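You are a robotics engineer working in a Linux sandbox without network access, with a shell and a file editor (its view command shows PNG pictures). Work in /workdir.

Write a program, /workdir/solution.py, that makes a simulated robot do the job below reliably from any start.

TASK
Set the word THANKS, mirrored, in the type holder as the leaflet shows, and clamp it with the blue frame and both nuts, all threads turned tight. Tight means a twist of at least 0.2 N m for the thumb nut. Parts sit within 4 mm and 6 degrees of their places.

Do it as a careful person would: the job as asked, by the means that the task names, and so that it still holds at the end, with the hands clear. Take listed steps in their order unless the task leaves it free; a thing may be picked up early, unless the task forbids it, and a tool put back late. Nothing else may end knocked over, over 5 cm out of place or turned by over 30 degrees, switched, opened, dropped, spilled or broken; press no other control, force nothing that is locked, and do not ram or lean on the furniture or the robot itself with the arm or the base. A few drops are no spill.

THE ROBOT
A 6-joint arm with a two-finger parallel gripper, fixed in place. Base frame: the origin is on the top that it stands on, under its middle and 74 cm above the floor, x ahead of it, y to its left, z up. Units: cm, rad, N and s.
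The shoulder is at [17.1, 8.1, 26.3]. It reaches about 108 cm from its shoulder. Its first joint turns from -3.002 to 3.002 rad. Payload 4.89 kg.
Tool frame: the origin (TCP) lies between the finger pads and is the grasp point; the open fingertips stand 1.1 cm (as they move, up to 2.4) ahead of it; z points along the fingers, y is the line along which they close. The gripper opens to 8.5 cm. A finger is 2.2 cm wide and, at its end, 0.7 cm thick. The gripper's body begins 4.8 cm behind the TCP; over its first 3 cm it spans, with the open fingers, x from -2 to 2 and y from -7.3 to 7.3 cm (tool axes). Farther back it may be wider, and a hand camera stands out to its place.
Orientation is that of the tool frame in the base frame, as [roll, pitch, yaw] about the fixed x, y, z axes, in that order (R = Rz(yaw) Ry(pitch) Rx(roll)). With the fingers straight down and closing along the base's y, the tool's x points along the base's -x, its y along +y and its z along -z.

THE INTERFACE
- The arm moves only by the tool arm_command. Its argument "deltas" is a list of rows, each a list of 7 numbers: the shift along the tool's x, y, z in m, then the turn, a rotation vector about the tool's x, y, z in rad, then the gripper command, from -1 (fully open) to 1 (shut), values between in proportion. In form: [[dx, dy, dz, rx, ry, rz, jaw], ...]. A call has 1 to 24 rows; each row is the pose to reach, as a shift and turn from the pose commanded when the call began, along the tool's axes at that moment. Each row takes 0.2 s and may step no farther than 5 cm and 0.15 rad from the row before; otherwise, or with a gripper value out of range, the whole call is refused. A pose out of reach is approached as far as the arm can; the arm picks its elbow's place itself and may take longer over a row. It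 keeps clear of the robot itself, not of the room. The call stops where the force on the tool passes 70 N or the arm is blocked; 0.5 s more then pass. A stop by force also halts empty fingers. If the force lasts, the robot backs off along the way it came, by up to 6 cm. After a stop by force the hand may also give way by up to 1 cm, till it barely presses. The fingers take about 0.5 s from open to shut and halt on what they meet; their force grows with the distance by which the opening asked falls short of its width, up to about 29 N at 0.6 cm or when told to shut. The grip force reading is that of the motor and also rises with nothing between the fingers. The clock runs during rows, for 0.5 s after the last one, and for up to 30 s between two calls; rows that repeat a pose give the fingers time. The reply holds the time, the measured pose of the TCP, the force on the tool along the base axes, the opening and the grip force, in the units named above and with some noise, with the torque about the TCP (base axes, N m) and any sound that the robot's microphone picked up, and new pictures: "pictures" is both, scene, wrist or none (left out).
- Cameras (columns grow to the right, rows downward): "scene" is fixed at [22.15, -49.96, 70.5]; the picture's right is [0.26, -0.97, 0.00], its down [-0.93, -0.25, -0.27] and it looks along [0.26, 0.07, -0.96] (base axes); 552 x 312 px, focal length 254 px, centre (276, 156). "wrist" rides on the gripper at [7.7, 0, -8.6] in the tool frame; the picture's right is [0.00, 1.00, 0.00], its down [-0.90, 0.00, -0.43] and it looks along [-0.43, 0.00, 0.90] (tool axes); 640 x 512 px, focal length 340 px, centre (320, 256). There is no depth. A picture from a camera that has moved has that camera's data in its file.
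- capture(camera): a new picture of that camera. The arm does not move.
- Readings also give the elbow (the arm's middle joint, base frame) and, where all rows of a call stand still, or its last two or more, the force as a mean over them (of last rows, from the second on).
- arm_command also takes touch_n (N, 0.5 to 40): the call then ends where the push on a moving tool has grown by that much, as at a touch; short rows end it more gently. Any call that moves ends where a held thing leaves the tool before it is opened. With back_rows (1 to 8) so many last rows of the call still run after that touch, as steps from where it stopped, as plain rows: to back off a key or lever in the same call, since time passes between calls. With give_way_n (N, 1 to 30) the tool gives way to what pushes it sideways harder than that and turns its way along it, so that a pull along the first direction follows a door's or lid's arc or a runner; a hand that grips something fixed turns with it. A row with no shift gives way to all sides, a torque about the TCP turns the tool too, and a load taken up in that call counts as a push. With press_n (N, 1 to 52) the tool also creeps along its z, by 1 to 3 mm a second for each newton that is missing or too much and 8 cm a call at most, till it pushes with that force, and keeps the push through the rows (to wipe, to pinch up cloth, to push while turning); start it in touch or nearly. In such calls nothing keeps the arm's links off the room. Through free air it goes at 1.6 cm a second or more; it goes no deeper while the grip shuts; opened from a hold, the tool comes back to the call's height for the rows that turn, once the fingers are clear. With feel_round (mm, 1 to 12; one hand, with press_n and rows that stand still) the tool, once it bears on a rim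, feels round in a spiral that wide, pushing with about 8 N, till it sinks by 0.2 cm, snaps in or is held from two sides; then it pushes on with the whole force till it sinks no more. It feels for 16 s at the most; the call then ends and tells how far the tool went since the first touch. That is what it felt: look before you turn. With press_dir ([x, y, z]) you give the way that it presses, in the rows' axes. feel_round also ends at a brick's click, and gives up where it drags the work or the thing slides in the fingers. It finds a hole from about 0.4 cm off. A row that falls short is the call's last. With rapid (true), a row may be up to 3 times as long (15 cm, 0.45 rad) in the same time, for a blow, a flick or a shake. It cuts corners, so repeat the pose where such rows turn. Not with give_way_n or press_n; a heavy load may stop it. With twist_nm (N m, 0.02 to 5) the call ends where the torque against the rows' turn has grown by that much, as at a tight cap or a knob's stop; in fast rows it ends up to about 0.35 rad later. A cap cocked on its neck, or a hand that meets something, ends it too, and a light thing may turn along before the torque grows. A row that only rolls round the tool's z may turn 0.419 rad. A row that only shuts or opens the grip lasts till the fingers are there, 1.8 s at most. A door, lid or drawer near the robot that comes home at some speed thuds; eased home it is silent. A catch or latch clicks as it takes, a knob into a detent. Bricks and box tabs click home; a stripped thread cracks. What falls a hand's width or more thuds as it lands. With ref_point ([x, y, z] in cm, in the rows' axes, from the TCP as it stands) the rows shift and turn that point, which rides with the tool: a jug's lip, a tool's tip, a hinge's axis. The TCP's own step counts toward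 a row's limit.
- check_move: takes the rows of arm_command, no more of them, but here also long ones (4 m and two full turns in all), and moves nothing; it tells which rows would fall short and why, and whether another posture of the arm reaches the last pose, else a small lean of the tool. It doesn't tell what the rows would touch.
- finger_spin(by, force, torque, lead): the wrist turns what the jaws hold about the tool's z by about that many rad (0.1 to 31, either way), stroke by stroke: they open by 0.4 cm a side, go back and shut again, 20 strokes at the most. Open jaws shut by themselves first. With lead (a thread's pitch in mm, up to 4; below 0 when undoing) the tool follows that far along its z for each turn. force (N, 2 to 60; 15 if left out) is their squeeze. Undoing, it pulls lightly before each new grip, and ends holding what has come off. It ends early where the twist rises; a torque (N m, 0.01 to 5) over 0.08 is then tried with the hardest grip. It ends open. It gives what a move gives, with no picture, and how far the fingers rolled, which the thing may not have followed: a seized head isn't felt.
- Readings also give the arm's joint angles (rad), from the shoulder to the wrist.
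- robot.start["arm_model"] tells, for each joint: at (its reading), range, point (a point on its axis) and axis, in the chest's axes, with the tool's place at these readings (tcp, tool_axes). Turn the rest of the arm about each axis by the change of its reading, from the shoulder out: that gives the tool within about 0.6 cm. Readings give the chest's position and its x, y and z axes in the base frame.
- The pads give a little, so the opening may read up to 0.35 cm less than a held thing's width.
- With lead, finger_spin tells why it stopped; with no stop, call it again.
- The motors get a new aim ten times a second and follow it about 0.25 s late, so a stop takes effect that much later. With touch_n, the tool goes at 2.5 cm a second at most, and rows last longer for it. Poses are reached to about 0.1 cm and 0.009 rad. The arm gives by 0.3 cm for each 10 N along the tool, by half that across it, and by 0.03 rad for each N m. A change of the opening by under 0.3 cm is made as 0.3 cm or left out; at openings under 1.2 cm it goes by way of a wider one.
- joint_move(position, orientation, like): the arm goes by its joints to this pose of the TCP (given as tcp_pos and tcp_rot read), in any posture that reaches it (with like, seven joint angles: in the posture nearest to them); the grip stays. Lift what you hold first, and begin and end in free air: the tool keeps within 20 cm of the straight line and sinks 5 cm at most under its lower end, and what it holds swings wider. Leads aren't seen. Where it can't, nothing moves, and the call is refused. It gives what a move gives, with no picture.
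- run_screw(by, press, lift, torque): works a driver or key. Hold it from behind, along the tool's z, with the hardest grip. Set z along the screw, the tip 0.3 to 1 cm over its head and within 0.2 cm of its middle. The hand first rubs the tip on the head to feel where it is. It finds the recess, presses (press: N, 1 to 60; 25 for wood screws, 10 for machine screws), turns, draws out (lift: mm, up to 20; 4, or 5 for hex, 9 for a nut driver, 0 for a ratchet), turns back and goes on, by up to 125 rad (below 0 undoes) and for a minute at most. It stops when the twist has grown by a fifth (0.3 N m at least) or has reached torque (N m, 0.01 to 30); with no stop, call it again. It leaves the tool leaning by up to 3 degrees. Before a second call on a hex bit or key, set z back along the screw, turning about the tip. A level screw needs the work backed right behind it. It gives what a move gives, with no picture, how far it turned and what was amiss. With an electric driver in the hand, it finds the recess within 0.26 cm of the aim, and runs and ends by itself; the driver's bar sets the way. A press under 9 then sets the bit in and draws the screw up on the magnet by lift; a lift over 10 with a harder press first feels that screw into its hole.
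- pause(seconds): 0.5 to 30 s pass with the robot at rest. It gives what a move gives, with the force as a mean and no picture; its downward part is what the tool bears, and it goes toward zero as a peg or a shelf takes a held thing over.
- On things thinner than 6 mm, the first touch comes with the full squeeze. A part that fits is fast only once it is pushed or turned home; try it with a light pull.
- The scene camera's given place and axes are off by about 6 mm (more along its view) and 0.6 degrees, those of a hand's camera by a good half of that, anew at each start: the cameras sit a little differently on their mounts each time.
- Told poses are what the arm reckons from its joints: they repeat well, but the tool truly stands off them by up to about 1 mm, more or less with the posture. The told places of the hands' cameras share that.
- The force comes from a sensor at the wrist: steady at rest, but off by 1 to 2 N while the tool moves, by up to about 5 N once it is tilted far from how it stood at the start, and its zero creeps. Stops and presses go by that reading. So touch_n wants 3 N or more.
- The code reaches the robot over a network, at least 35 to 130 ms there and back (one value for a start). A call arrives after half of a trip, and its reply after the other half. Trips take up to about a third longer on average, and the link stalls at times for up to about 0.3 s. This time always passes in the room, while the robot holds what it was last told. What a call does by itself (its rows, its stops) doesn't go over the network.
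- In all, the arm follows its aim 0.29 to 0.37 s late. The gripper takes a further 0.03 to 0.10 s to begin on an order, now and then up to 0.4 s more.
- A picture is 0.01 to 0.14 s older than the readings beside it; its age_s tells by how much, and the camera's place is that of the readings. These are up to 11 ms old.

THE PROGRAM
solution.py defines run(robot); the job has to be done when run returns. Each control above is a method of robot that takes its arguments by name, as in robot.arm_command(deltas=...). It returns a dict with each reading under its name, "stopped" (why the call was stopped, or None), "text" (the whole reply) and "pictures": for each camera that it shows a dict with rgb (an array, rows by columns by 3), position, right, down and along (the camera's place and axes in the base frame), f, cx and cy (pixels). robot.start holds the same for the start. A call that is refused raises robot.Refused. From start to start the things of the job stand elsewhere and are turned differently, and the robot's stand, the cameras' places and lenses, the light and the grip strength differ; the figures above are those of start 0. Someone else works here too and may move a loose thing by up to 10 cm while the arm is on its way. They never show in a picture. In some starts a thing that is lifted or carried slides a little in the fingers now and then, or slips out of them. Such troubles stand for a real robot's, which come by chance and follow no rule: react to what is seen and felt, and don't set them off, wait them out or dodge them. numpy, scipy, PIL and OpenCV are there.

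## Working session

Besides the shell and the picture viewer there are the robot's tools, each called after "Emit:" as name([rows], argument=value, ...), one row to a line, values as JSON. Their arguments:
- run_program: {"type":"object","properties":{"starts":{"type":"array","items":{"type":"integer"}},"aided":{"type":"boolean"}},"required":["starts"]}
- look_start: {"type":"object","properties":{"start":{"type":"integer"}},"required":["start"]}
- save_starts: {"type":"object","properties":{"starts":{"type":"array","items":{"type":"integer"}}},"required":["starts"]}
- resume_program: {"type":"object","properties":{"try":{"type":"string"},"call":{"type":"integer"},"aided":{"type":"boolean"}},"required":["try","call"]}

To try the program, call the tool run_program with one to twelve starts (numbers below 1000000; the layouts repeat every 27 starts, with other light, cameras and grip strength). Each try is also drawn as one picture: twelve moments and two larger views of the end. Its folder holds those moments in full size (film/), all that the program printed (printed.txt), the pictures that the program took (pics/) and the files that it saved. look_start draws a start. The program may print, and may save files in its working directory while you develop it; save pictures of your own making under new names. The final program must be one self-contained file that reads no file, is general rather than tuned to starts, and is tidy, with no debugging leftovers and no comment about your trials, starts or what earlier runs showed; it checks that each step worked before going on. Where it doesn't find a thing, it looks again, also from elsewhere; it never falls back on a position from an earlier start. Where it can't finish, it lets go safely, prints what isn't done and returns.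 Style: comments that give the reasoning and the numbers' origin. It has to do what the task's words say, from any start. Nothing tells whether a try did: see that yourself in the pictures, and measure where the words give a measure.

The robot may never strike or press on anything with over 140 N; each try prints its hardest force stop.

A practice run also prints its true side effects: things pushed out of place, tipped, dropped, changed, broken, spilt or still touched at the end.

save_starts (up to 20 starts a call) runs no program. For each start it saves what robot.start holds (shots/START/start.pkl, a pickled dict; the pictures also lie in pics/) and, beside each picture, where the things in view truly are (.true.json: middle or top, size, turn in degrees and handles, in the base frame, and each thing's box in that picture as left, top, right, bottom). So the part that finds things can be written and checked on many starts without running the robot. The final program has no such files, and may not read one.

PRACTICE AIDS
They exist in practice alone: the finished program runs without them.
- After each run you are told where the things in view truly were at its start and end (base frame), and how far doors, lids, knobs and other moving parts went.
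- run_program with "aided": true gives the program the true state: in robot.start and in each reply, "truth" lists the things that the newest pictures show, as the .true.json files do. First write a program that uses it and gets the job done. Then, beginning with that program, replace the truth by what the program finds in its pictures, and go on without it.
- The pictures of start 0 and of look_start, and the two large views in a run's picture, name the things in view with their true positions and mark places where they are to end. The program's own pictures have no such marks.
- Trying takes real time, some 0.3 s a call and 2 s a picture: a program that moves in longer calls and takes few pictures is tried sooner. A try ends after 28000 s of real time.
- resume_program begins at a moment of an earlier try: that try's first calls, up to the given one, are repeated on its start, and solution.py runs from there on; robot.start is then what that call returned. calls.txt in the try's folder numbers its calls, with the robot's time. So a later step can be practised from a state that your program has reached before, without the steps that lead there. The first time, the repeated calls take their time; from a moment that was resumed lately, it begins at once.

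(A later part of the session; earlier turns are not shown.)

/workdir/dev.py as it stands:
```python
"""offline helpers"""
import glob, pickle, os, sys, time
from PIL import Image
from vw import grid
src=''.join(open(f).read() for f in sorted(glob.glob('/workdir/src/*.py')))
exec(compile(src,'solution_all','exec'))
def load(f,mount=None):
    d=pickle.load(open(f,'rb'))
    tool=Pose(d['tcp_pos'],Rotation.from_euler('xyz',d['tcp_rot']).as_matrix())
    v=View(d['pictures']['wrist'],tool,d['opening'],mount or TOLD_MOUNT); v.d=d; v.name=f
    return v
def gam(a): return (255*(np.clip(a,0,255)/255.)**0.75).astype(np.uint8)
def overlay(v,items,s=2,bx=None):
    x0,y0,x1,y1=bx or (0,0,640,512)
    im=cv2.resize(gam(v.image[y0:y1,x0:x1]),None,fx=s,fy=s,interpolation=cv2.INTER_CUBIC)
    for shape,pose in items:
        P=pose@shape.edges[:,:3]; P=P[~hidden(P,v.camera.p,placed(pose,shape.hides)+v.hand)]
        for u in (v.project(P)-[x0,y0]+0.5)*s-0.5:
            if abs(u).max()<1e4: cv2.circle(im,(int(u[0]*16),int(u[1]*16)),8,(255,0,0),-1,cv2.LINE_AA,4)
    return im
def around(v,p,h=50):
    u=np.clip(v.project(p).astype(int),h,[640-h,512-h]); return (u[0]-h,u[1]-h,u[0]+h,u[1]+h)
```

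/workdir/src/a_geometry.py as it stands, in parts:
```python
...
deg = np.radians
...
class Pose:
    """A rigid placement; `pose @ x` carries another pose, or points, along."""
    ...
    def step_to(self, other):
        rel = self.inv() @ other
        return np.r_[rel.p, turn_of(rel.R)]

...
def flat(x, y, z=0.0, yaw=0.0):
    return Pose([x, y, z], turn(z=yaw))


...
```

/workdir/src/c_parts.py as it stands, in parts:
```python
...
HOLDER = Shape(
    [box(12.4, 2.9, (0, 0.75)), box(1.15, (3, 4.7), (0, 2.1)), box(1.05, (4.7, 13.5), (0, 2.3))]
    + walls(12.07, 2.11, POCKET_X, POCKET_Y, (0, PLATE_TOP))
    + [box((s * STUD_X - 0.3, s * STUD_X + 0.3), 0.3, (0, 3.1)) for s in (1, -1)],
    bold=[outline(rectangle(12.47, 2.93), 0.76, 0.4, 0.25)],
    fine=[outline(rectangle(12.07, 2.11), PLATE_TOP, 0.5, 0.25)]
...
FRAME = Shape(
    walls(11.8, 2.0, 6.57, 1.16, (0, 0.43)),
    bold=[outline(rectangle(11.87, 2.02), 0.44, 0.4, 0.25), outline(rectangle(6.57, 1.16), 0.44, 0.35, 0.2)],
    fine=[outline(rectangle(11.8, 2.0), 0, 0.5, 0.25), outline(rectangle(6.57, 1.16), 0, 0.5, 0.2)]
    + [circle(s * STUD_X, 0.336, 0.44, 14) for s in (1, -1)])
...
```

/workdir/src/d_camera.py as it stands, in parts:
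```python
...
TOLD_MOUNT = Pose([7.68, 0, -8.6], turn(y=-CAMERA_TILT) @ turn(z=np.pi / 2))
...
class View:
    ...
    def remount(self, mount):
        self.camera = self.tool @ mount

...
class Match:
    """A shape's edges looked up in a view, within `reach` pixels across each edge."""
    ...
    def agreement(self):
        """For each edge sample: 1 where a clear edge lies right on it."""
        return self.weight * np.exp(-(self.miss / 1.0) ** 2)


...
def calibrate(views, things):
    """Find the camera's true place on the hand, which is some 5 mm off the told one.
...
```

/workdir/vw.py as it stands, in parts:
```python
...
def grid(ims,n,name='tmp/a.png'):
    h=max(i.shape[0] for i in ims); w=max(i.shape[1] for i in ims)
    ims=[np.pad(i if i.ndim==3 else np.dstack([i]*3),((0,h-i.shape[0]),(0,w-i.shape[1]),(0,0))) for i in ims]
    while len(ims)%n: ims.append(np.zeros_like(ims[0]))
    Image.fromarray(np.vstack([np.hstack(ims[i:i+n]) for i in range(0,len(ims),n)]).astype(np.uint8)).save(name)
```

```bash
cd /workdir && cat vw.py lay.py && ls runs/008_start5 && python lay.py | head -80; cat shots/0/pics/*wrist*.true.json | head -60
```

```text
import pickle, numpy as np, cv2
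from PIL import Image
def pic(run,name): return pickle.load(open(f'runs/{run}/{name}.pkl','rb'))['pictures']['wrist']
def crop(p,box,s):
    x0,y0,x1,y1=box
    return cv2.resize(p['rgb'][y0:y1,x0:x1],None,fx=s,fy=s,interpolation=cv2.INTER_CUBIC)
def grid(ims,n,name='tmp/a.png'):
    h=max(i.shape[0] for i in ims); w=max(i.shape[1] for i in ims)
    ims=[np.pad(i if i.ndim==3 else np.dstack([i]*3),((0,h-i.shape[0]),(0,w-i.shape[1]),(0,0))) for i in ims]
    while len(ims)%n: ims.append(np.zeros_like(ims[0]))
    Image.fromarray(np.vstack([np.hstack(ims[i:i+n]) for i in range(0,len(ims),n)]).astype(np.uint8)).save(name)
import json,pickle
for i in range(40):
    T={}
    for c in ('scene','wrist'):
        for k,t in enumerate(json.load(open(f'shots/{i}/pics/000_{c}.true.json'))['things']):
            T[(t['name'],tuple(t['centre']))]=t
    d=pickle.load(open(f'shots/{i}/start.pkl','rb'))
    print(i,'tcp',d['tcp_pos'],d['tcp_rot'][2],'cam',d['pictures']['scene']['position'],d['pictures']['scene']['f'],d['pictures']['scene']['rgb'].shape, d['pictures']['wrist']['f'],d['pictures']['wrist']['rgb'].shape)
    print('   ',' | '.join(f"{t['name'].split()[-1]} {t['centre'][0]:.0f},{t['centre'][1]:.0f},{t['foot_top_z'][0]:.1f} y{t['yaw']:.0f}"+(f" T{t['tilt']}" if t['tilt'] else '') for t in T.values()))
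calls.txt
film
film.png
pics
printed.txt
solution.py
v0004_s0.pkl
v0006_s1.pkl
v0008_s2.pkl
v0010_s3.pkl
v0012_s4.pkl
v0014_s5.pkl
v0016_s6.pkl
v0019_c0.pkl
v0021_c1.pkl
v0023_c2.pkl
v0025_c3.pkl
v0028_pk0.pkl
v0030_pk1.pkl
v0032_pspacer0.pkl
v0035_pspacer1.pkl
v0037_ps0.pkl
v0039_ps1.pkl
v0041_pn0.pkl
v0043_pn1.pkl
v0045_pnut0.pkl
v0048_pnut1.pkl
0 tcp [45.57, -31.5, 28.06] 3.141 cam [ 22.15 -49.96  70.5 ] 254.0 (312, 552, 3) 340.1 (512, 640, 3)
    holder 27,-53,0.0 y2 | s 37,-88,0.8 y123 | k 45,-65,0.0 y54 | n 31,-72,0.8 y-7 | a 46,-89,0.0 y59 | h 22,-67,0.0 y-72 | t 25,-76,0.8 y27 | spacer 15,-67,0.0 y-110 | frame 29,-36,1.2 y170 | nut 38,-25,0.0 y-1 | nut 47,-46,0.0 y129 | rest 29,-36,0.0 y170
1 tcp [55.1, -21.61, 30.03] 3.141 cam [  5.4  -49.93  54.64] 167.3 (312, 552, 3) 340.1 (512, 640, 3)
    holder 22,-61,0.0 y87 | s 30,-78,0.8 y-156 | k 44,-67,0.0 y129 | n 46,-88,0.0 y63 | a 36,-50,0.0 y-24 | h 15,-84,0.0 y-14 | t 41,-60,0.0 y-59 | spacer 35,-98,0.0 y33 | frame 36,-38,1.2 y-180 | nut 18,-43,0.0 y120 | nut 48,-30,0.0 y-107 | rest 36,-38,0.0 y-180 | lid 26,-6,0.0 y92
2 tcp [28.93, -42.0, 25.78] -3.142 cam [ 39.8  -64.97  54.51] 224.5 (312, 552, 3) 340.1 (512, 640, 3)
    holder 29,-64,0.0 y-101 | s 46,-71,0.0 y51 | k 18,-92,0.0 y93 | n 46,-85,0.0 y-149 | a 12,-84,0.0 y21 | h 32,-93,0.8 y-28 | t 6,-82,0.0 y0 | spacer 38,-86,0.8 y152 | frame 36,-45,1.2 y179 | nut 32,-38,0.0 y-61 | nut 36,-26,0.0 y-113 | rest 36,-45,0.0 y179 | leaflet -0,-58,0.0 y91 | lid 26,-11,0.0 y92
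3 tcp [-19.86, -75.02, 21.76] -3.142 cam [ 39.71 -50.09  54.56] 167.3 (312, 552, 3) 340.1 (512, 640, 3)
    holder 22,-54,0.0 y-61 | s 42,-70,0.0 y143 | k 42,-80,0.0 y-77 | n 43,-86,0.0 y-85 | a 40,-65,0.0 y-67 | h 11,-89,0.0 y-73 | t 11,-84,0.0 y91 | spacer 26,-93,0.0 y-5 | frame 28,-32,1.2 y-162 | nut 25,-12,0.0 y28 | nut 41,-44,0.0 y-131 | leaflet -3,-65,0.0 y93 | l 19,-80,0.8 y90
4 tcp [29.46, -52.2, 24.68] 3.14 cam [  5.02 -64.91  54.49] 200.4 (312, 552, 3) 340.1 (512, 640, 3)
    holder 36,-55,0.0 y174 | s 48,-85,0.0 y16 | k 5,-81,0.0 y72 | n 11,-56,0.0 y-86 | a 19,-48,0.0 y161 | h 15,-73,0.0 y19 | t 31,-79,0.8 y52 | spacer 18,-93,0.0 y114 | frame 24,-34,1.2 y-170 | nut 44,-26,0.0 y-1 | nut 40,-37,0.0 y4 | rest 24,-34,0.0 y-170 | l 25,-78,0.8 y89 | e 38,-78,0.8 y89 | board 31,-78,0.0 y89 | leaflet -4,-56,0.0 y89
5 tcp [-1.27, -47.98, 30.83] 3.14 cam [ 21.89 -64.89  70.5 ] 185.0 (312, 552, 3) 340.1 (512, 640, 3)
    holder 24,-58,0.0 y93 | s 22,-94,0.8 y-1 | k 29,-96,0.0 y-76 T90 | n 16,-89,0.8 y125 | a 40,-66,0.0 y-124 | h 40,-84,0.0 y127 | t 38,-50,0.0 y-178 | spacer 44,-73,0.0 y-36 | frame 27,-34,1.2 y159 | nut 48,-27,0.0 y20 | nut 36,-24,0.0 y159 | leaflet -4,-49,0.0 y92 | rest 27,-34,0.0 y159
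6 tcp [47.81, -25.09, 25.02] 3.136 cam [  5.26 -49.97  70.54] 251.4 (312, 552, 3) 340.1 (512, 640, 3)
    holder 23,-54,0.0 y105 | s 48,-69,0.0 y98 | k 27,-84,0.8 y-21 | n 44,-80,0.0 y-170 | a 10,-84,0.0 y-48 | h 14,-78,0.0 y-94 | t 18,-86,0.0 y125 | spacer 40,-62,0.0 y-91 | frame 21,-35,1.2 y-179 | nut 38,-33,0.0 y89 | nut 30,-20,0.0 y-85 | rest 21,-35,0.0 y-179 | lid 26,-1,0.0 y92
7 tcp [48.13, -26.47, 27.05] -3.141 cam [  5.41 -65.04  54.65] 179.4 (312, 552, 3) 340.1 (512, 640, 3)
    holder 38,-52,0.0 y-1 | s 29,-75,0.8 y11 | k 47,-63,0.0 y115 | n 52,-89,0.0 y115 | a 35,-82,0.8 y-91 | h 22,-46,0.0 y68 | t 16,-64,0.0 y-148 | spacer 37,-65,0.0 y-57 | frame 37,-33,1.2 y156 | nut 46,-23,0.0 y72 | nut 16,-30,0.0 y-26 | rest 37,-33,0.0 y156 | lid 32,-1,0.0 y92
8 tcp [50.47, -17.7, 26.5] 3.141 cam [39.65 49.63 54.78] 196.2 (312, 552, 3) 340.1 (512, 640, 3)
    holder 31,-63,0.0 y2 | a 51,-49,0.0 y61 | h 53,-78,0.0 y47 | t 38,-50,0.0 y176 | frame 35,-36,1.2 y171 | nut 36,-22,0.0 y-13 | lid 32,-6,0.0 y92 | rest 35,-36,0.0 y171 | lid 39,8,0.0 y94 | box 31,10,0.0 y95
9 tcp [56.76, -11.87, 31.65] 3.142 cam [  5.34 -64.96  70.59] 238.9 (312, 552, 3) 340.1 (512, 640, 3)
    holder 23,-53,0.0 y101 | s 28,-92,0.0 y-18 T20 | k 37,-62,0.0 y-142 | n 42,-94,0.0 y-78 | a 47,-81,0.0 y164 | h 37,-92,0.0 y-172 | t 46,-59,0.0 y-85 | spacer 15,-76,0.0 y-68 | frame 32,-30,1.2 y-156 | nut 40,-50,0.0 y-39 | nut 47,-53,0.0 y-176 | rest 32,-30,0.0 y-156 | lid 26,-1,0.0 y92
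10 tcp [63.29, -11.44, 33.82] 3.141 cam [  5.44 -50.01  54.67] 209.2 (312, 552, 3) 340.1 (512, 640, 3)
    holder 26,-52,0.0 y89 | s 26,-68,0.0 y130 | k 50,-49,0.0 y63 | n 21,-88,0.0 y90 | a 53,-90,0.0 y104 | h 48,-58,0.0 y-171 | t 42,-68,0.0 y60 | spacer 34,-69,0.0 y-134 T90 | frame 34,-29,1.2 y-155 | nut 40,-41,0.0 y25 | nut 41,-19,0.0 y-135
11 tcp [50.98, -28.28, 26.86] -3.142 cam [  5.19 -64.88  70.53] 180.7 (312, 552, 3) 340.1 (512, 640, 3)
    holder 20,-56,0.0 y93 | s 32,-91,0.0 y176 T25 | k 16,-83,0.0 y-155 | n 47,-81,0.0 y-87 | a 34,-43,0.0 y57 | h 10,-89,0.0 y168 | t 36,-60,0.0 y-43 | frame 24,-34,1.2 y177 | nut 42,-34,0.0 y-92 | rest 24,-34,0.0 y177 | lid 26,-1,0.0 y92
12 tcp [17.43, -39.83, 33.93] -3.141 cam [  5.29 -64.78  54.6 ] 167.5 (312, 552, 3) 340.1 (512, 640, 3)
    holder 28,-53,0.0 y88 | s 24,-92,0.0 y103 | k 41,-65,0.0 y28 | n 14,-76,0.0 y2 | a 48,-88,0.0 y124 | h 44,-81,0.0 y-106 | t 40,-51,0.0 y171 | spacer 17,-69,0.0 y39 | frame 18,-32,1.2 y-180 | nut 31,-22,0.0 y150 | nut 47,-27,0.0 y109 | rest 18,-32,0.0 y-180 | leaflet -0,-61,0.0 y88
13 tcp [46.28, -8.22, 26.99] -3.141 cam [  5.24 -64.8   70.57] 227.0 (312, 552, 3) 340.1 (512, 640, 3)
    holder 32,-35,0.0 y180 | s 36,-50,0.0 y-88 | k 50,-53,0.0 y168 | n 18,-71,0.0 y-83 | a 27,-53,0.0 y-75 T90 | h 35,-64,0.8 y-131 | t 52,-38,0.0 y-30 | spacer 34,-46,0.0 y-90 | frame 39,-20,1.2 y178 | nut 29,-6,0.0 y-67 | nut 41,0,0.0 y25 | rest 39,-20,0.0 y178 | lid 32,14,0.0 y92
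14 tcp [54.21, -13.39, 25.36] 3.141 cam [  5.36 -49.83  54.64] 200.1 (312, 552, 3) 340.1 (512, 640, 3)
    holder 30,-48,0.0 y-5 | s 23,-68,0.0 y-70 | k 41,-91,-0.1 y158 T20 | n 38,-76,0.8 y75 | a 51,-65,0.0 y24 | h 48,-83,0.0 y-177 | t 52,-71,0.0 y-11 | spacer 37,-65,0.0 y167 | frame 35,-32,1.2 y-178 | nut 49,-53,0.0 y113 | nut 49,-23,0.0 y132 | lid 32,-1,0.0 y92 | rest 35,-32,0.0 y-178 | lid 39,14,0.0 y94 | box 31,16,0.0 y95
15 tcp [14.98, -44.24, 32.31] 3.141 cam [ 39.75 -50.03  54.54] 167.3 (312, 552, 3) 340.1 (512, 640, 3)
    holder 29,-53,0.0 y92 | s 17,-51,0.0 y-19 | k 29,-81,0.8 y1 | n 42,-88,0.0 y104 | a 25,-75,0.8 y170 | h 11,-79,0.0 y161 | t 20,-83,0.8 y-89 | spacer 3,-81,0.0 y169 | frame 29,-34,1.2 y-173 | nut 41,-21,0.0 y71 | nut 41,-59,0.0 y-118 | leaflet -6,-53,0.0 y104 | rest 29,-34,0.0 y-173
16 tcp [39.29, -46.04, 31.34] -3.142 cam [39.57 49.67 70.84] 170.9 (312, 552, 3) 340.1 (512, 640, 3)
    holder 26,-50,0.0 y-5 | s 41,-66,0.0 y-165 | k 43,-45,0.0 y-100 | n 45,-75,0.0 y-108 | a 36,-66,0.0 y8 | h 44,-81,0.0 y-30 | spacer 39,-73,0.8 y174 | frame 38,-31,1.2 y172 | nut 26,-15,0.0 y-48 | nut 45,-19,0.0 y-94 | rest 38,-31,0.0 y172
17 tcp [-19.36, -75.17, 26.02] -3.141 cam [ 21.95 -64.88  70.49] 181.2 (312, 552, 3) 340.1 (512, 640, 3)
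    holder 18,-53,0.0 y-88 | s 13,-76,0.0 y-46 | k 30,-44,0.0 y-94 | n 42,-88,0.0 y85 | a 18,-90,0.8 y-79 | h 43,-79,0.0 y33 | t 34,-67,0.0 y151 | spacer 3,-86,0.0 y-43 | frame 30,-31,1.2 y164 | nut 19,-19,0.0 y0 | nut 30,-51,0.0 y-94 | leaflet -6,-46,0.0 y100
18 tcp [4.93, -58.41, 26.23] 3.14 cam [ 21.94 -64.88  54.49] 187.1 (312, 552, 3) 340.1 (512, 640, 3)
    holder 22,-53,0.0 y100 | s 40,-62,0.0 y117 | k 37,-71,0.8 y178 | n 22,-69,0.0 y6 T22 | a 15,-87,0.0 y-96 | h 46,-79,0.0 y121 | t 36,-48,0.0 y56 | spacer 40,-58,0.0 y-121 | frame 38,-32,1.2 y171 | nut 21,-19,0.0 y50 | nut 31,-22,0.0 y-119 | leaflet -3,-51,0.0 y93 | l 23,-80,0.8 y90 | board 30,-80,0.0 y90 | e 36,-80,0.8 y90
19 tcp [0.01, -52.11, 29.39] -3.142 cam [ 39.68 -64.97  54.58] 167.3 (312, 552, 3) 340.1 (512, 640, 3)
    holder 24,-57,0.0 y180 | s 20,-88,0.8 y88 | k 34,-88,0.8 y-106 | n 27,-88,0.8 y138 | a 44,-54,0.0 y-73 | h 44,-75,0.0 y-75 | t 42,-68,0.0 y-135 | spacer 46,-61,0.0 y168 | frame 34,-35,1.2 y-163 | nut 47,-48,0.0 y15 | nut 25,-20,0.0 y25 | leaflet -3,-68,0.0 y98
20 tcp [15.24, -52.44, 33.58] -3.141 cam [ 39.97 -50.19  70.51] 187.7 (312, 552, 3) 340.1 (512, 640, 3)
    holder 27,-64,0.0 y103 | s 37,-86,0.8 y-162 | k 30,-87,0.8 y20 | n 45,-74,0.0 y24 | a 50,-80,0.0 y-93 | h 50,-92,0.0 y79 | t 50,-61,0.0 y46 | spacer 41,-84,0.8 y-128 | frame 41,-40,1.2 y159 | nut 42,-28,0.0 y15 | nut 48,-67,0.0 y141 | leaflet 0,-58,0.0 y88 | rest 41,-40,0.0 y159
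21 tcp [-13.11, -76.49, 27.61] -3.141 cam [ 21.85 -49.95  70.5 ] 167.3 (312, 552, 3) 340.1 (512, 640, 3)
    holder 22,-55,0.0 y88 | s 48,-73,0.0 y-59 | k 39,-60,0.0 y-61 | n 45,-63,0.0 y-109 | a 35,-93,0.0 y-54 | h 27,-72,0.8 y-98 | t 40,-51,0.0 y54 | spacer 30,-81,0.8 y-29 | frame 33,-33,1.2 y-170 | nut 37,-45,0.0 y-51 | nut 34,-21,0.0 y86 | leaflet -4,-66,0.0 y88
22 tcp [54.67, -14.57, 32.06] 3.14 cam [  5.38 -64.83  54.66] 203.8 (312, 552, 3) 340.1 (512, 640, 3)
    holder 27,-48,0.0 y104 | s 27,-85,0.8 y138 | k 43,-42,0.0 y-55 | n 22,-68,0.0 y76 | a 43,-65,-0.1 y157 T19 | h 39,-88,0.0 y14 | t 45,-58,0.0 y7 | spacer 51,-78,0.0 y-66 | frame 34,-26,1.2 y-177 | nut 48,-17,0.0 y-19 | nut 50,-42,0.0 y78 | rest 34,-26,0.0 y-177 | lid 32,4,0.0 y92
23 tcp [14.08, -42.75, 25.9] -3.141 cam [ 39.71 -65.04  70.56] 182.9 (312, 552, 3) 340.1 (512, 640, 3)
    holder 21,-66,0.0 y81 | s 35,-66,0.0 y90 | k 46,-55,0.0 y-6 | n 46,-91,0.0 y-79 | a 39,-61,0.0 y129 | h 18,-90,0.0 y-89 | t 45,-80,0.0 y158 | spacer 27,-98,0.8 y-168 | frame 34,-42,1.2 y153 | nut 3,-41,0.0 y-86 | nut 48,-61,0.0 y127 | rest 34,-42,0.0 y153 | leaflet -3,-72,0.0 y88 | lid 26,-11,0.0 y92
24 tcp [-0.57, -56.03, 28.03] 3.141 cam [ 39.82 -49.95  70.51] 222.8 (312, 552, 3) 340.1 (512, 640, 3)
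    holder 29,-49,0.0 y108 | k 42,-82,0.8 y174 | n 50,-64,0.0 y-147 | a 43,-69,0.8 y116 | h 44,-60,0.0 y25 | t 47,-51,0.0 y35 | spacer 22,-74,0.0 y3 | frame 33,-27,1.2 y176 | nut 37,-17,0.0 y53 | nut 42,-10,0.0 y-158 | leaflet 2,-52,0.0 y81 | l 29,-76,0.8 y90
25 tcp [49.32, -27.53, 24.37] 3.141 cam [  5.34 -49.85  54.61] 217.6 (312, 552, 3) 340.1 (512, 640, 3)
    holder 33,-50,0.0 y-2 | s 44,-66,0.0 y-76 | k 21,-68,0.0 y-86 | n 50,-65,0.0 y18 | a 30,-71,0.8 y-105 | h 33,-92,0.0 y-40 | t 53,-88,0.0 y9 | spacer 36,-64,0.0 y-44 | frame 36,-29,1.2 y-159 | nut 36,-18,0.0 y-26 | nut 15,-36,0.0 y-126 | rest 36,-29,0.0 y-159 | lid 32,-1,0.0 y92
26 tcp [-15.66, -76.0, 27.85] 3.141 cam [ 21.86 -64.87  70.51] 167.3 (312, 552, 3) 340.1 (512, 640, 3)
    holder 25,-47,0.0 y-165 | s 23,-62,0.0 y67 | k 46,-81,0.0 y-107 | n 43,-54,0.0 y-55 | a 43,-62,0.0 y100 | h 22,-88,0.0 y-36 | t 16,-77,0.0 y176 | spacer 13,-72,0.0 y169 | frame 20,-26,1.2 y148 | nut 46,-17,0.0 y176 | nut 41,-30,0.0 y138 | leaflet -4,-49,0.0 y91
27 tcp [26.55, -48.85, 26.47] 3.141 cam [ 39.78 -65.04  54.53] 189.9 (312, 552, 3) 340.1 (512, 640, 3)
    holder 27,-53,0.0 y2 | s 37,-88,0.8 y123 | k 45,-65,0.0 y54 | n 31,-72,0.8 y-7 | a 46,-89,0.0 y59 | h 22,-67,0.0 y-72 | t 25,-76,0.8 y27 | spacer 15,-67,0.0 y-110 | frame 29,-36,1.2 y170 | nut 38,-25,0.0 y-1 | nut 47,-46,0.0 y129 | rest 29,-36,0.0 y170 | leaflet 0,-58,0.0 y96 | l 24,-80,0.8 y90 | board 30,-80,0.0 y90 | e 37,-80,0.8 y90
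28 tcp [35.89, -45.86, 28.39] 3.142 cam [39.88 49.44 54.98] 203.9 (312, 552, 3) 340.1 (512, 640, 3)
    holder 22,-61,0.0 y87 | k 44,-67,0.0 y129 | a 36,-50,0.0 y-24 | t 41,-60,0.0 y-59 | frame 36,-38,1.2 y-180 | nut 48,-30,0.0 y-107 | rest 36,-38,0.0 y-180 | leaflet -2,-54,0.0 y101
29 tcp [32.29, -31.66, 29.15] -3.14 cam [  5.12 -64.81  70.52] 192.4 (312, 552, 3) 340.1 (512, 640, 3)
    holder 29,-64,0.0 y-101 | s 46,-71,0.0 y51 | k 18,-92,0.0 y93 | n 46,-85,0.0 y-149 | a 12,-84,0.0 y21 | h 32,-93,0.8 y-28 | t 6,-82,0.0 y0 | spacer 38,-86,0.8 y152 | frame 36,-45,1.2 y179 | nut 32,-38,0.0 y-61 | nut 36,-26,0.0 y-113 | rest 36,-45,0.0 y179 | lid 26,-11,0.0 y92
30 tcp [-15.21, -76.08, 32.97] -3.141 cam [  5.15 -65.    70.5 ] 167.3 (312, 552, 3) 340.1 (512, 640, 3)
    holder 22,-54,0.0 y-61 | s 42,-70,0.0 y143 | k 42,-80,0.0 y-77 | n 43,-86,0.0 y-85 | a 40,-65,0.0 y-67 | h 11,-89,0.0 y-73 | t 11,-84,0.0 y91 | spacer 26,-93,0.0 y-5 | frame 28,-32,1.2 y-162 | nut 25,-12,0.0 y28 | nut 41,-44,0.0 y-131 | leaflet -3,-65,0.0 y93
31 tcp [45.51, -17.75, 33.26] 3.142 cam [  5.27 -49.92  70.55] 188.9 (312, 552, 3) 340.1 (512, 640, 3)
    holder 36,-55,0.0 y174 | s 48,-85,0.0 y16 | k 5,-81,0.0 y72 | n 11,-56,0.0 y-86 | a 19,-48,0.0 y161 | h 15,-73,0.0 y19 | t 31,-79,0.8 y52 | spacer 18,-93,0.0 y114 | frame 24,-34,1.2 y-170 | nut 44,-26,0.0 y-1 | nut 40,-37,0.0 y4 | lid 26,-1,0.0 y92 | rest 24,-34,0.0 y-170
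32 tcp [46.9, -27.66, 33.01] -3.141 cam [  5.39 -50.01  54.62] 192.8 (312, 552, 3) 340.1 (512, 640, 3)
    holder 24,-58,0.0 y93 | s 22,-94,0.8 y-1 | k 29,-96,0.0 y-76 T90 | n 16,-89,0.8 y125 | a 40,-66,0.0 y-124 | h 40,-84,0.0 y127 | t 38,-50,0.0 y-178 | spacer 44,-73,0.0 y-36 | frame 27,-34,1.2 y159 | nut 48,-27,0.0 y20 | nut 36,-24,0.0 y159 | rest 27,-34,0.0 y159 | lid 26,-6,0.0 y92
33 tcp [2.14, -47.55, 26.0] -3.141 cam [ 39.9  -50.06  70.49] 225.2 (312, 552, 3) 340.1 (512, 640, 3)
    holder 23,-54,0.0 y105 | s 48,-69,0.0 y98 | k 27,-84,0.8 y-21 | n 44,-80,0.0 y-170 | a 10,-84,0.0 y-48 | h 14,-78,0.0 y-94 | t 18,-86,0.0 y125 | spacer 40,-62,0.0 y-91 | frame 21,-35,1.2 y-179 | nut 38,-33,0.0 y89 | nut 30,-20,0.0 y-85 | leaflet -4,-46,0.0 y87 | rest 21,-35,0.0 y-179
34 tcp [-1.0, -54.57, 30.35] 3.141 cam [ 39.78 -49.97  70.52] 222.9 (312, 552, 3) 340.1 (512, 640, 3)
    holder 38,-52,0.0 y-1 | s 29,-75,0.8 y11 | k 47,-63,0.0 y115 | n 52,-89,0.0 y115 | a 35,-82,0.8 y-91 | h 22,-46,0.0 y68 | t 16,-64,0.0 y-148 | spacer 37,-65,0.0 y-57 | frame 37,-33,1.2 y156 | nut 46,-23,0.0 y72 | nut 16,-30,0.0 y-26 | leaflet 2,-53,0.0 y90
35 tcp [46.19, -24.41, 27.0] 3.14 cam [  5.35 -50.07  54.6 ] 198.8 (312, 552, 3) 340.1 (512, 640, 3)
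    holder 31,-63,0.0 y2 | s 30,-74,0.0 y-65 | k 30,-82,0.8 y64 | n 28,-93,0.8 y-155 | a 51,-49,0.0 y61 | h 53,-78,0.0 y47 | t 38,-50,0.0 y176 | spacer 25,-81,0.8 y-173 | frame 35,-36,1.2 y171 | nut 36,-22,0.0 y-13 | nut 18,-25,0.0 y74 | rest 35,-36,0.0 y171 | lid 32,-6,0.0 y92 | lid 39,8,0.0 y94
36 tcp [39.08, -43.98, 31.9] 3.141 cam [  5.37 -65.03  54.61] 220.4 (312, 552, 3) 340.1 (512, 640, 3)
    holder 23,-53,0.0 y101 | s 28,-92,0.0 y-18 T20 | k 37,-62,0.0 y-142 | n 42,-94,0.0 y-78 | a 47,-81,0.0 y164 | h 37,-92,0.0 y-172 | t 46,-59,0.0 y-85 | spacer 15,-76,0.0 y-68 | frame 32,-30,1.2 y-156 | nut 40,-50,0.0 y-39 | nut 47,-53,0.0 y-176 | rest 32,-30,0.0 y-156
37 tcp [0.01, -45.78, 26.91] -3.141 cam [ 39.83 -50.03  70.51] 197.5 (312, 552, 3) 340.1 (512, 640, 3)
    holder 26,-52,0.0 y89 | s 26,-68,0.0 y130 | k 50,-49,0.0 y63 | n 21,-88,0.0 y90 | a 53,-90,0.0 y104 | h 48,-58,0.0 y-171 | t 42,-68,0.0 y60 | spacer 34,-69,0.0 y-134 T90 | frame 34,-29,1.2 y-155 | nut 40,-41,0.0 y25 | nut 41,-19,0.0 y-135 | leaflet 3,-50,0.0 y100 | reel -22,-10,11.0 y-133
38 tcp [47.49, -25.23, 29.32] 3.142 cam [  5.36 -50.02  54.61] 200.4 (312, 552, 3) 340.1 (512, 640, 3)
    holder 20,-56,0.0 y93 | s 32,-91,0.0 y176 T25 | k 16,-83,0.0 y-155 | n 47,-81,0.0 y-87 | a 34,-43,0.0 y57 | h 10,-89,0.0 y168 | t 36,-60,0.0 y-43 | spacer 32,-75,0.8 y-117 | frame 24,-34,1.2 y177 | nut 42,-34,0.0 y-92 | nut 31,-21,0.0 y17 | rest 24,-34,0.0 y177 | lid 26,-1,0.0 y92
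39 tcp [26.92, -57.41, 25.08] -3.14 cam [  5.22 -65.05  54.52] 253.4 (312, 552, 3) 340.1 (512, 640, 3)
    holder 28,-53,0.0 y88 | s 24,-92,0.0 y103 | k 41,-65,0.0 y28 | n 14,-76,0.0 y2 | a 48,-88,0.0 y124 | h 44,-81,0.0 y-106 | t 40,-51,0.0 y171 | spacer 17,-69,0.0 y39 | frame 18,-32,1.2 y-180 | nut 31,-22,0.0 y150 | nut 47,-27,0.0 y109 | leaflet -0,-61,0.0 y88 | l 24,-80,0.8 y90 | board 30,-80,0.0 y90 | e 37,-80,0.8 y90 | rest 18,-32,0.0 y-180
{"time_s": 0.0, "things": [{"name": "type holder", "centre": [26.6, -53.4, 1.6], "size": [25.0, 16.5, 3.2], "yaw": 2.0, "tilt": 0, "foot_top_z": [0.0, 3.2], "box": [0, 0, 79, 107]}, {"name": "brass letter s", "centre": [36.6, -87.8, 2.1], "size": [1.6, 3.0, 2.5], "yaw": 123.0, "tilt": 0, "foot_top_z": [0.8, 3.3]}, {"name": "brass letter k", "centre": [45.0, -65.2, 1.3], "size": [1.9, 3.0, 2.5], "yaw": 54.0, "tilt": 0, "foot_top_z": [0.0, 2.5], "box": [0, 151, 13, 182]}, {"name": "brass letter n", "centre": [30.7, -72.2, 2.1], "size": [2.2, 3.0, 2.5], "yaw": -7.0, "tilt": 0, "foot_top_z": [0.8, 3.3]}, {"name": "brass letter a", "centre": [46.2, -89.1, 1.3], "size": [2.0, 3.0, 2.5], "yaw": 59.0, "tilt": 0, "foot_top_z": [0.0, 2.5]}, {"name": "brass letter h", "centre": [22.5, -67.4, 1.3], "size": [2.1, 3.0, 2.5], "yaw": -72.0, "tilt": 0, "foot_top_z": [0.0, 2.5]}, {"name": "brass letter t", "centre": [25.1, -76.3, 2.1], "size": [1.8, 3.0, 2.5], "yaw": 27.0, "tilt": 0, "foot_top_z": [0.8, 3.3]}, {"name": "steel spacer", "centre": [15.1, -66.8, 1.1], "size": [1.2, 3.0, 2.1], "yaw": -110.0, "tilt": 0, "foot_top_z": [0.0, 2.1]}, {"name": "clamp frame", "centre": [29.3, -36.4, 1.5], "size": [23.6, 4.0, 0.5], "yaw": 170.0, "tilt": 0, "foot_top_z": [1.2, 1.7], "box": [227, 0, 285, 130]}, {"name": "thumb nut", "centre": [38.1, -25.2, 0.7],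 "size": [2.6, 2.6, 1.3], "yaw": -1.0, "tilt": 0, "foot_top_z": [0.0, 1.3], "box": [374, 78, 404, 109]}, {"name": "thumb nut", "centre": [47.0, -45.9, 0.7], "size": [2.6, 2.6, 1.3], "yaw": 129.0, "tilt": 0, "foot_top_z": [0.0, 1.3], "box": [171, 173, 199, 200]}, {"name": "frame rest", "centre": [29.3, -36.4, 0.6], "size": [16.8, 7.0, 1.2], "yaw": 170.0, "tilt": 0, "foot_top_z": [0.0, 1.2], "box": [215, 0, 293, 94]}]}
```

```bash
cd /workdir && cat > tmp/v1.py <<'E'
exec(open('/workdir/dev.py').read())
fs=sorted(glob.glob('runs/008_start5/v*_s*.pkl'))+sorted(glob.glob('runs/008_start5/v*_c*.pkl'))[:2]
ims=[gam(load(f).image) for f in fs]
grid(ims,3)
E
python tmp/v1.py
```

```text
(no output)
```

View /workdir/tmp/a.png

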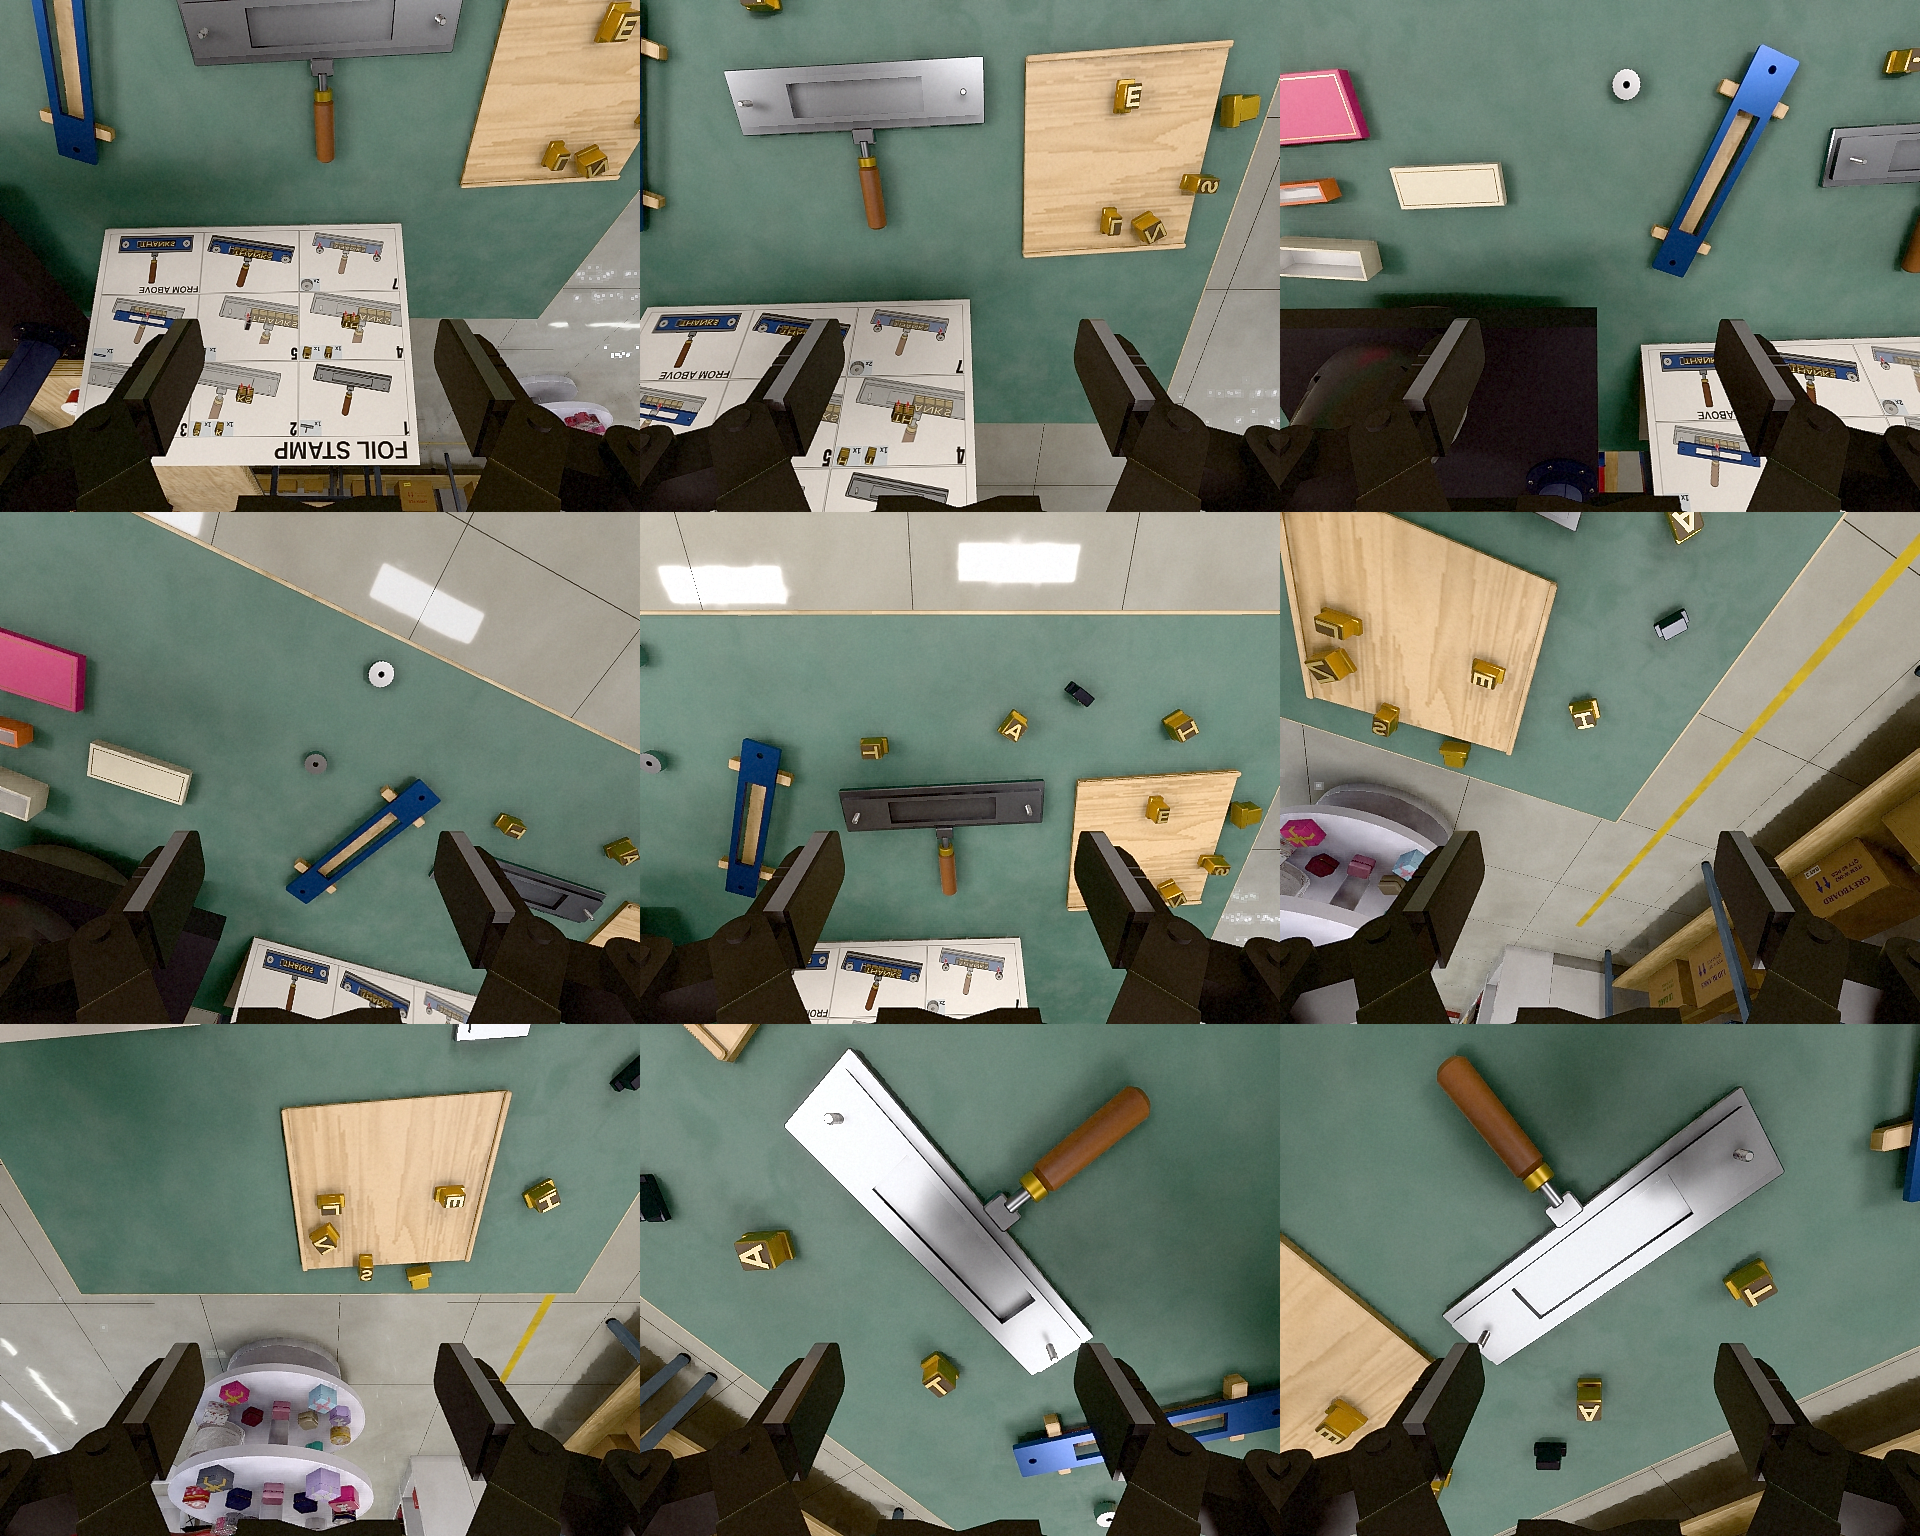

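```bash
cd /workdir && cat >> dev.py <<'E'
def truths(run):
    T={}
    for f in sorted(glob.glob(run+'/v*_s*.pkl')):
        for t in pickle.load(open(f,'rb'))['truth']:
            T[t['name'] if 'nut' not in t['name'] else ('nut',round(t['centre'][0]/3),round(t['centre'][1]/3))]=t
    return T
def tpose(t):
    n=t['name']; p=flat(*t['centre'][:2],t['foot_top_z'][0],deg(t['yaw']))
    if n=='type holder': return p@Pose([0,-5.25,0])
    if n=='leaflet': return p@Pose([0,-9.65,0])
    return p
RUNS=[f'runs/008_start{s}' for s in (2,5,9,10,11,13,14,18,22,23,26)]
E
cat > tmp/v2.py <<'E'
exec(open('/workdir/dev.py').read())
for run in RUNS:
    T=truths(run)
    V=[load(f) for f in sorted(glob.glob(run+'/v*_[sc]?.pkl'))]
    t0=time.time()
    m,P=calibrate(V,[(HOLDER,tpose(T['type holder'])),(FRAME,tpose(T['clamp frame']))])
    pickle.dump((m.p,m.R),open(run+'/mount.pk','wb'))
    m2,P2=calibrate(V[:7],[(HOLDER,tpose(T['type holder'])),(FRAME,tpose(T['clamp frame']))])
    m3,P3=calibrate(V[7:],[(HOLDER,tpose(T['type holder'])),(FRAME,tpose(T['clamp frame']))])
    print(run,len(V),round(time.time()-t0,1),np.round(TOLD_MOUNT.step_to(m)*[1,1,1,57,57,57],2),np.round(P[0].p-tpose(T['type holder']).p,2),np.round(P[1].p-tpose(T['clamp frame']).p,2))
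    print('     survey only',np.round(m.step_to(m2)*[1,1,1,57,57,57],2),'cal only',np.round(m.step_to(m3)*[1,1,1,57,57,57],2))
    for v in V: v.remount(m)
    print('     agree',[round(float(Match(v,HOLDER,P[0],2,(),1).agreement().mean()),2) for v in V])
E
python tmp/v2.py 2>&1 | grep -v Warn
```

```text
  print('     agree',[round(float(Match(v,HOLDER,P[0],2,(),1).agreement().mean()),2) for v in V])
  ret = ret.dtype.type(ret / rcount)
runs/008_start2 11 0.7 [ 0.05 -0.07  0.02  0.32 -0.18  0.02] [-0.09  0.01 -0.  ] [-0.09  0.01  0.  ]
     survey only [ 0.03 -0.01  0.01  0.01 -0.09 -0.01] cal only [-0.03  0.01 -0.04  0.    0.08 -0.04]
     agree [0.65, 0.74, 0.66, nan, 0.7, 0.72, 0.78, 0.85, 0.81, 0.8, 0.7]
runs/008_start5 11 0.8 [-0.02 -0.21 -0.29  0.22  0.08 -0.07] [-0.03 -0.1  -0.  ] [ 0.01 -0.04  0.  ]
     survey only [-0.07 -0.03  0.03 -0.08  0.05  0.  ] cal only [ 0.02  0.02 -0.07  0.02 -0.04  0.11]
     agree [0.65, 0.86, 0.83, 0.4, 0.73, 0.4, 0.8, 0.86, 0.82, 0.84, 0.8]
runs/008_start9 11 0.7 [ 0.08 -0.16  0.22  0.34  0.06  0.32] [ 0.02  0.08 -0.  ] [0.04 0.08 0.  ]
     survey only [-0.22  0.07 -0.01  0.06  0.16  0.02] cal only [ 0.02  0.02 -0.08  0.03 -0.04  0.16]
     agree [0.74, 0.85, 0.74, 0.57, 0.74, nan, nan, 0.81, 0.74, 0.8, 0.79]
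runs/008_start10 11 0.7 [ 0.1   0.36  0.25  0.04 -0.03 -0.13] [-0.02  0.12 -0.01] [0.03 0.13 0.  ]
     survey only [-0.02 -0.03 -0.02 -0.09  0.15  0.05] cal only [ 0.04  0.07 -0.15  0.13 -0.1   0.15]
     agree [0.58, 0.9, 0.73, 0.62, 0.88, nan, nan, 0.78, 0.79, 0.82, 0.81]
runs/008_start11 11 0.7 [ 0.33  0.05 -0.07 -0.02  0.09  0.14] [ 0.01  0.06 -0.  ] [-0.06  0.04  0.  ]
     survey only [-0.16 -0.06 -0.02 -0.01 -0.   -0.02] cal only [-0.02 -0.   -0.03 -0.03  0.06 -0.09]
     agree [0.8, 0.9, 0.74, 0.63, 0.77, nan, nan, 0.83, 0.81, 0.88, 0.85]
runs/008_start13 11 0.7 [-0.14 -0.1  -0.71 -0.53 -0.15  0.05] [ 0.07 -0.12 -0.  ] [ 0.06 -0.    0.  ]
     survey only [-0.31 -0.34  0.06 -0.77  0.57  0.42] cal only [-0.04  0.06 -0.02  0.12  0.11 -0.08]
     agree [0.78, 0.22, 0.85, 0.72, 0.67, nan, nan, 0.7, 0.91, 0.75, 0.93]
runs/008_start14 11 0.7 [-0.06  0.24  0.46  0.17  0.11 -0.1 ] [ 0.03  0.02 -0.  ] [-0.01  0.01  0.  ]
     survey only [-0.02 -0.02  0.04 -0.06  0.01  0.  ] cal only [ 0.02  0.02 -0.07  0.02 -0.05  0.16]
     agree [0.87, 0.65, 0.58, 0.85, 0.94, nan, nan, 0.79, 0.89, 0.77, 0.87]
runs/008_start18 11 0.7 [ 0.47 -0.21  0.    0.19 -0.02 -0.16] [ 0.02 -0.02 -0.  ] [0.07 0.03 0.  ]
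     survey only [ 0.13 -0.05 -0.05 -0.07  0.07  0.01] cal only [-0.02  0.04 -0.04  0.09  0.04 -0.02]
     agree [0.74, 0.89, 0.75, 0.54, 0.71, nan, nan, 0.78, 0.76, 0.8, 0.77]
runs/008_start22 11 0.7 [-0.33 -0.07  0.85  0.24  0.44 -0.46] [-0.07  0.   -0.  ] [0.01 0.04 0.  ]
     survey only [ 0.06  0.1  -0.07 -0.04  0.27  0.09] cal only [ 0.39  0.05 -0.01  0.11 -1.01  0.2 ]
     agree [0.92, 0.88, 0.67, 0.63, 0.8, nan, nan, 0.87, 0.83, 0.82, 0.79]
runs/008_start23 11 0.8 [-0.03 -0.15 -0.41 -0.19 -0.22 -0.24] [ 0.05 -0.01 -0.  ] [0.07 0.06 0.  ]
     survey only [-0.12  0.08  0.    0.04  0.2   0.02] cal only [-0.17 -0.06 -0.07 -0.15  0.36  0.52]
     agree [0.81, 0.79, 0.55, 0.76, 0.73, 0.7, 0.91, 0.84, 0.79, 0.82, 0.88]
runs/008_start26 11 0.8 [ 0.06 -0.33 -0.15  0.28  0.01 -0.01] [ 0.02 -0.01 -0.  ] [ 0.02 -0.    0.  ]
     survey only [ 0.02 -0.01  0.03 -0.01 -0.02 -0.02] cal only [ 0.04 -0.03 -0.04 -0.08 -0.1   0.06]
     agree [0.94, 0.69, 0.74, 0.73, 0.92, nan, nan, 0.86, 0.89, 0.88, 0.91]
```

```bash
cd /workdir && cat >> dev.py <<'E'
def mount_of(run): return Pose(*pickle.load(open(run+'/mount.pk','rb')))
E
cat > tmp/v3.py <<'E'
exec(open('/workdir/dev.py').read())
ims=[]
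for run in ['runs/008_start22']:
    T=truths(run)
    V=[load(f) for f in sorted(glob.glob(run+'/v*_[sc]?.pkl'))]
    m,P=calibrate(V,[(HOLDER,tpose(T['type holder'])),(FRAME,tpose(T['clamp frame']))])
    for v in V[7:]: ims.append(overlay(v,[(HOLDER,P[0]),(FRAME,P[1])],2,(80,0,560,400)))
grid(ims,2)
E
python tmp/v3.py
```

```text
(no output)
```

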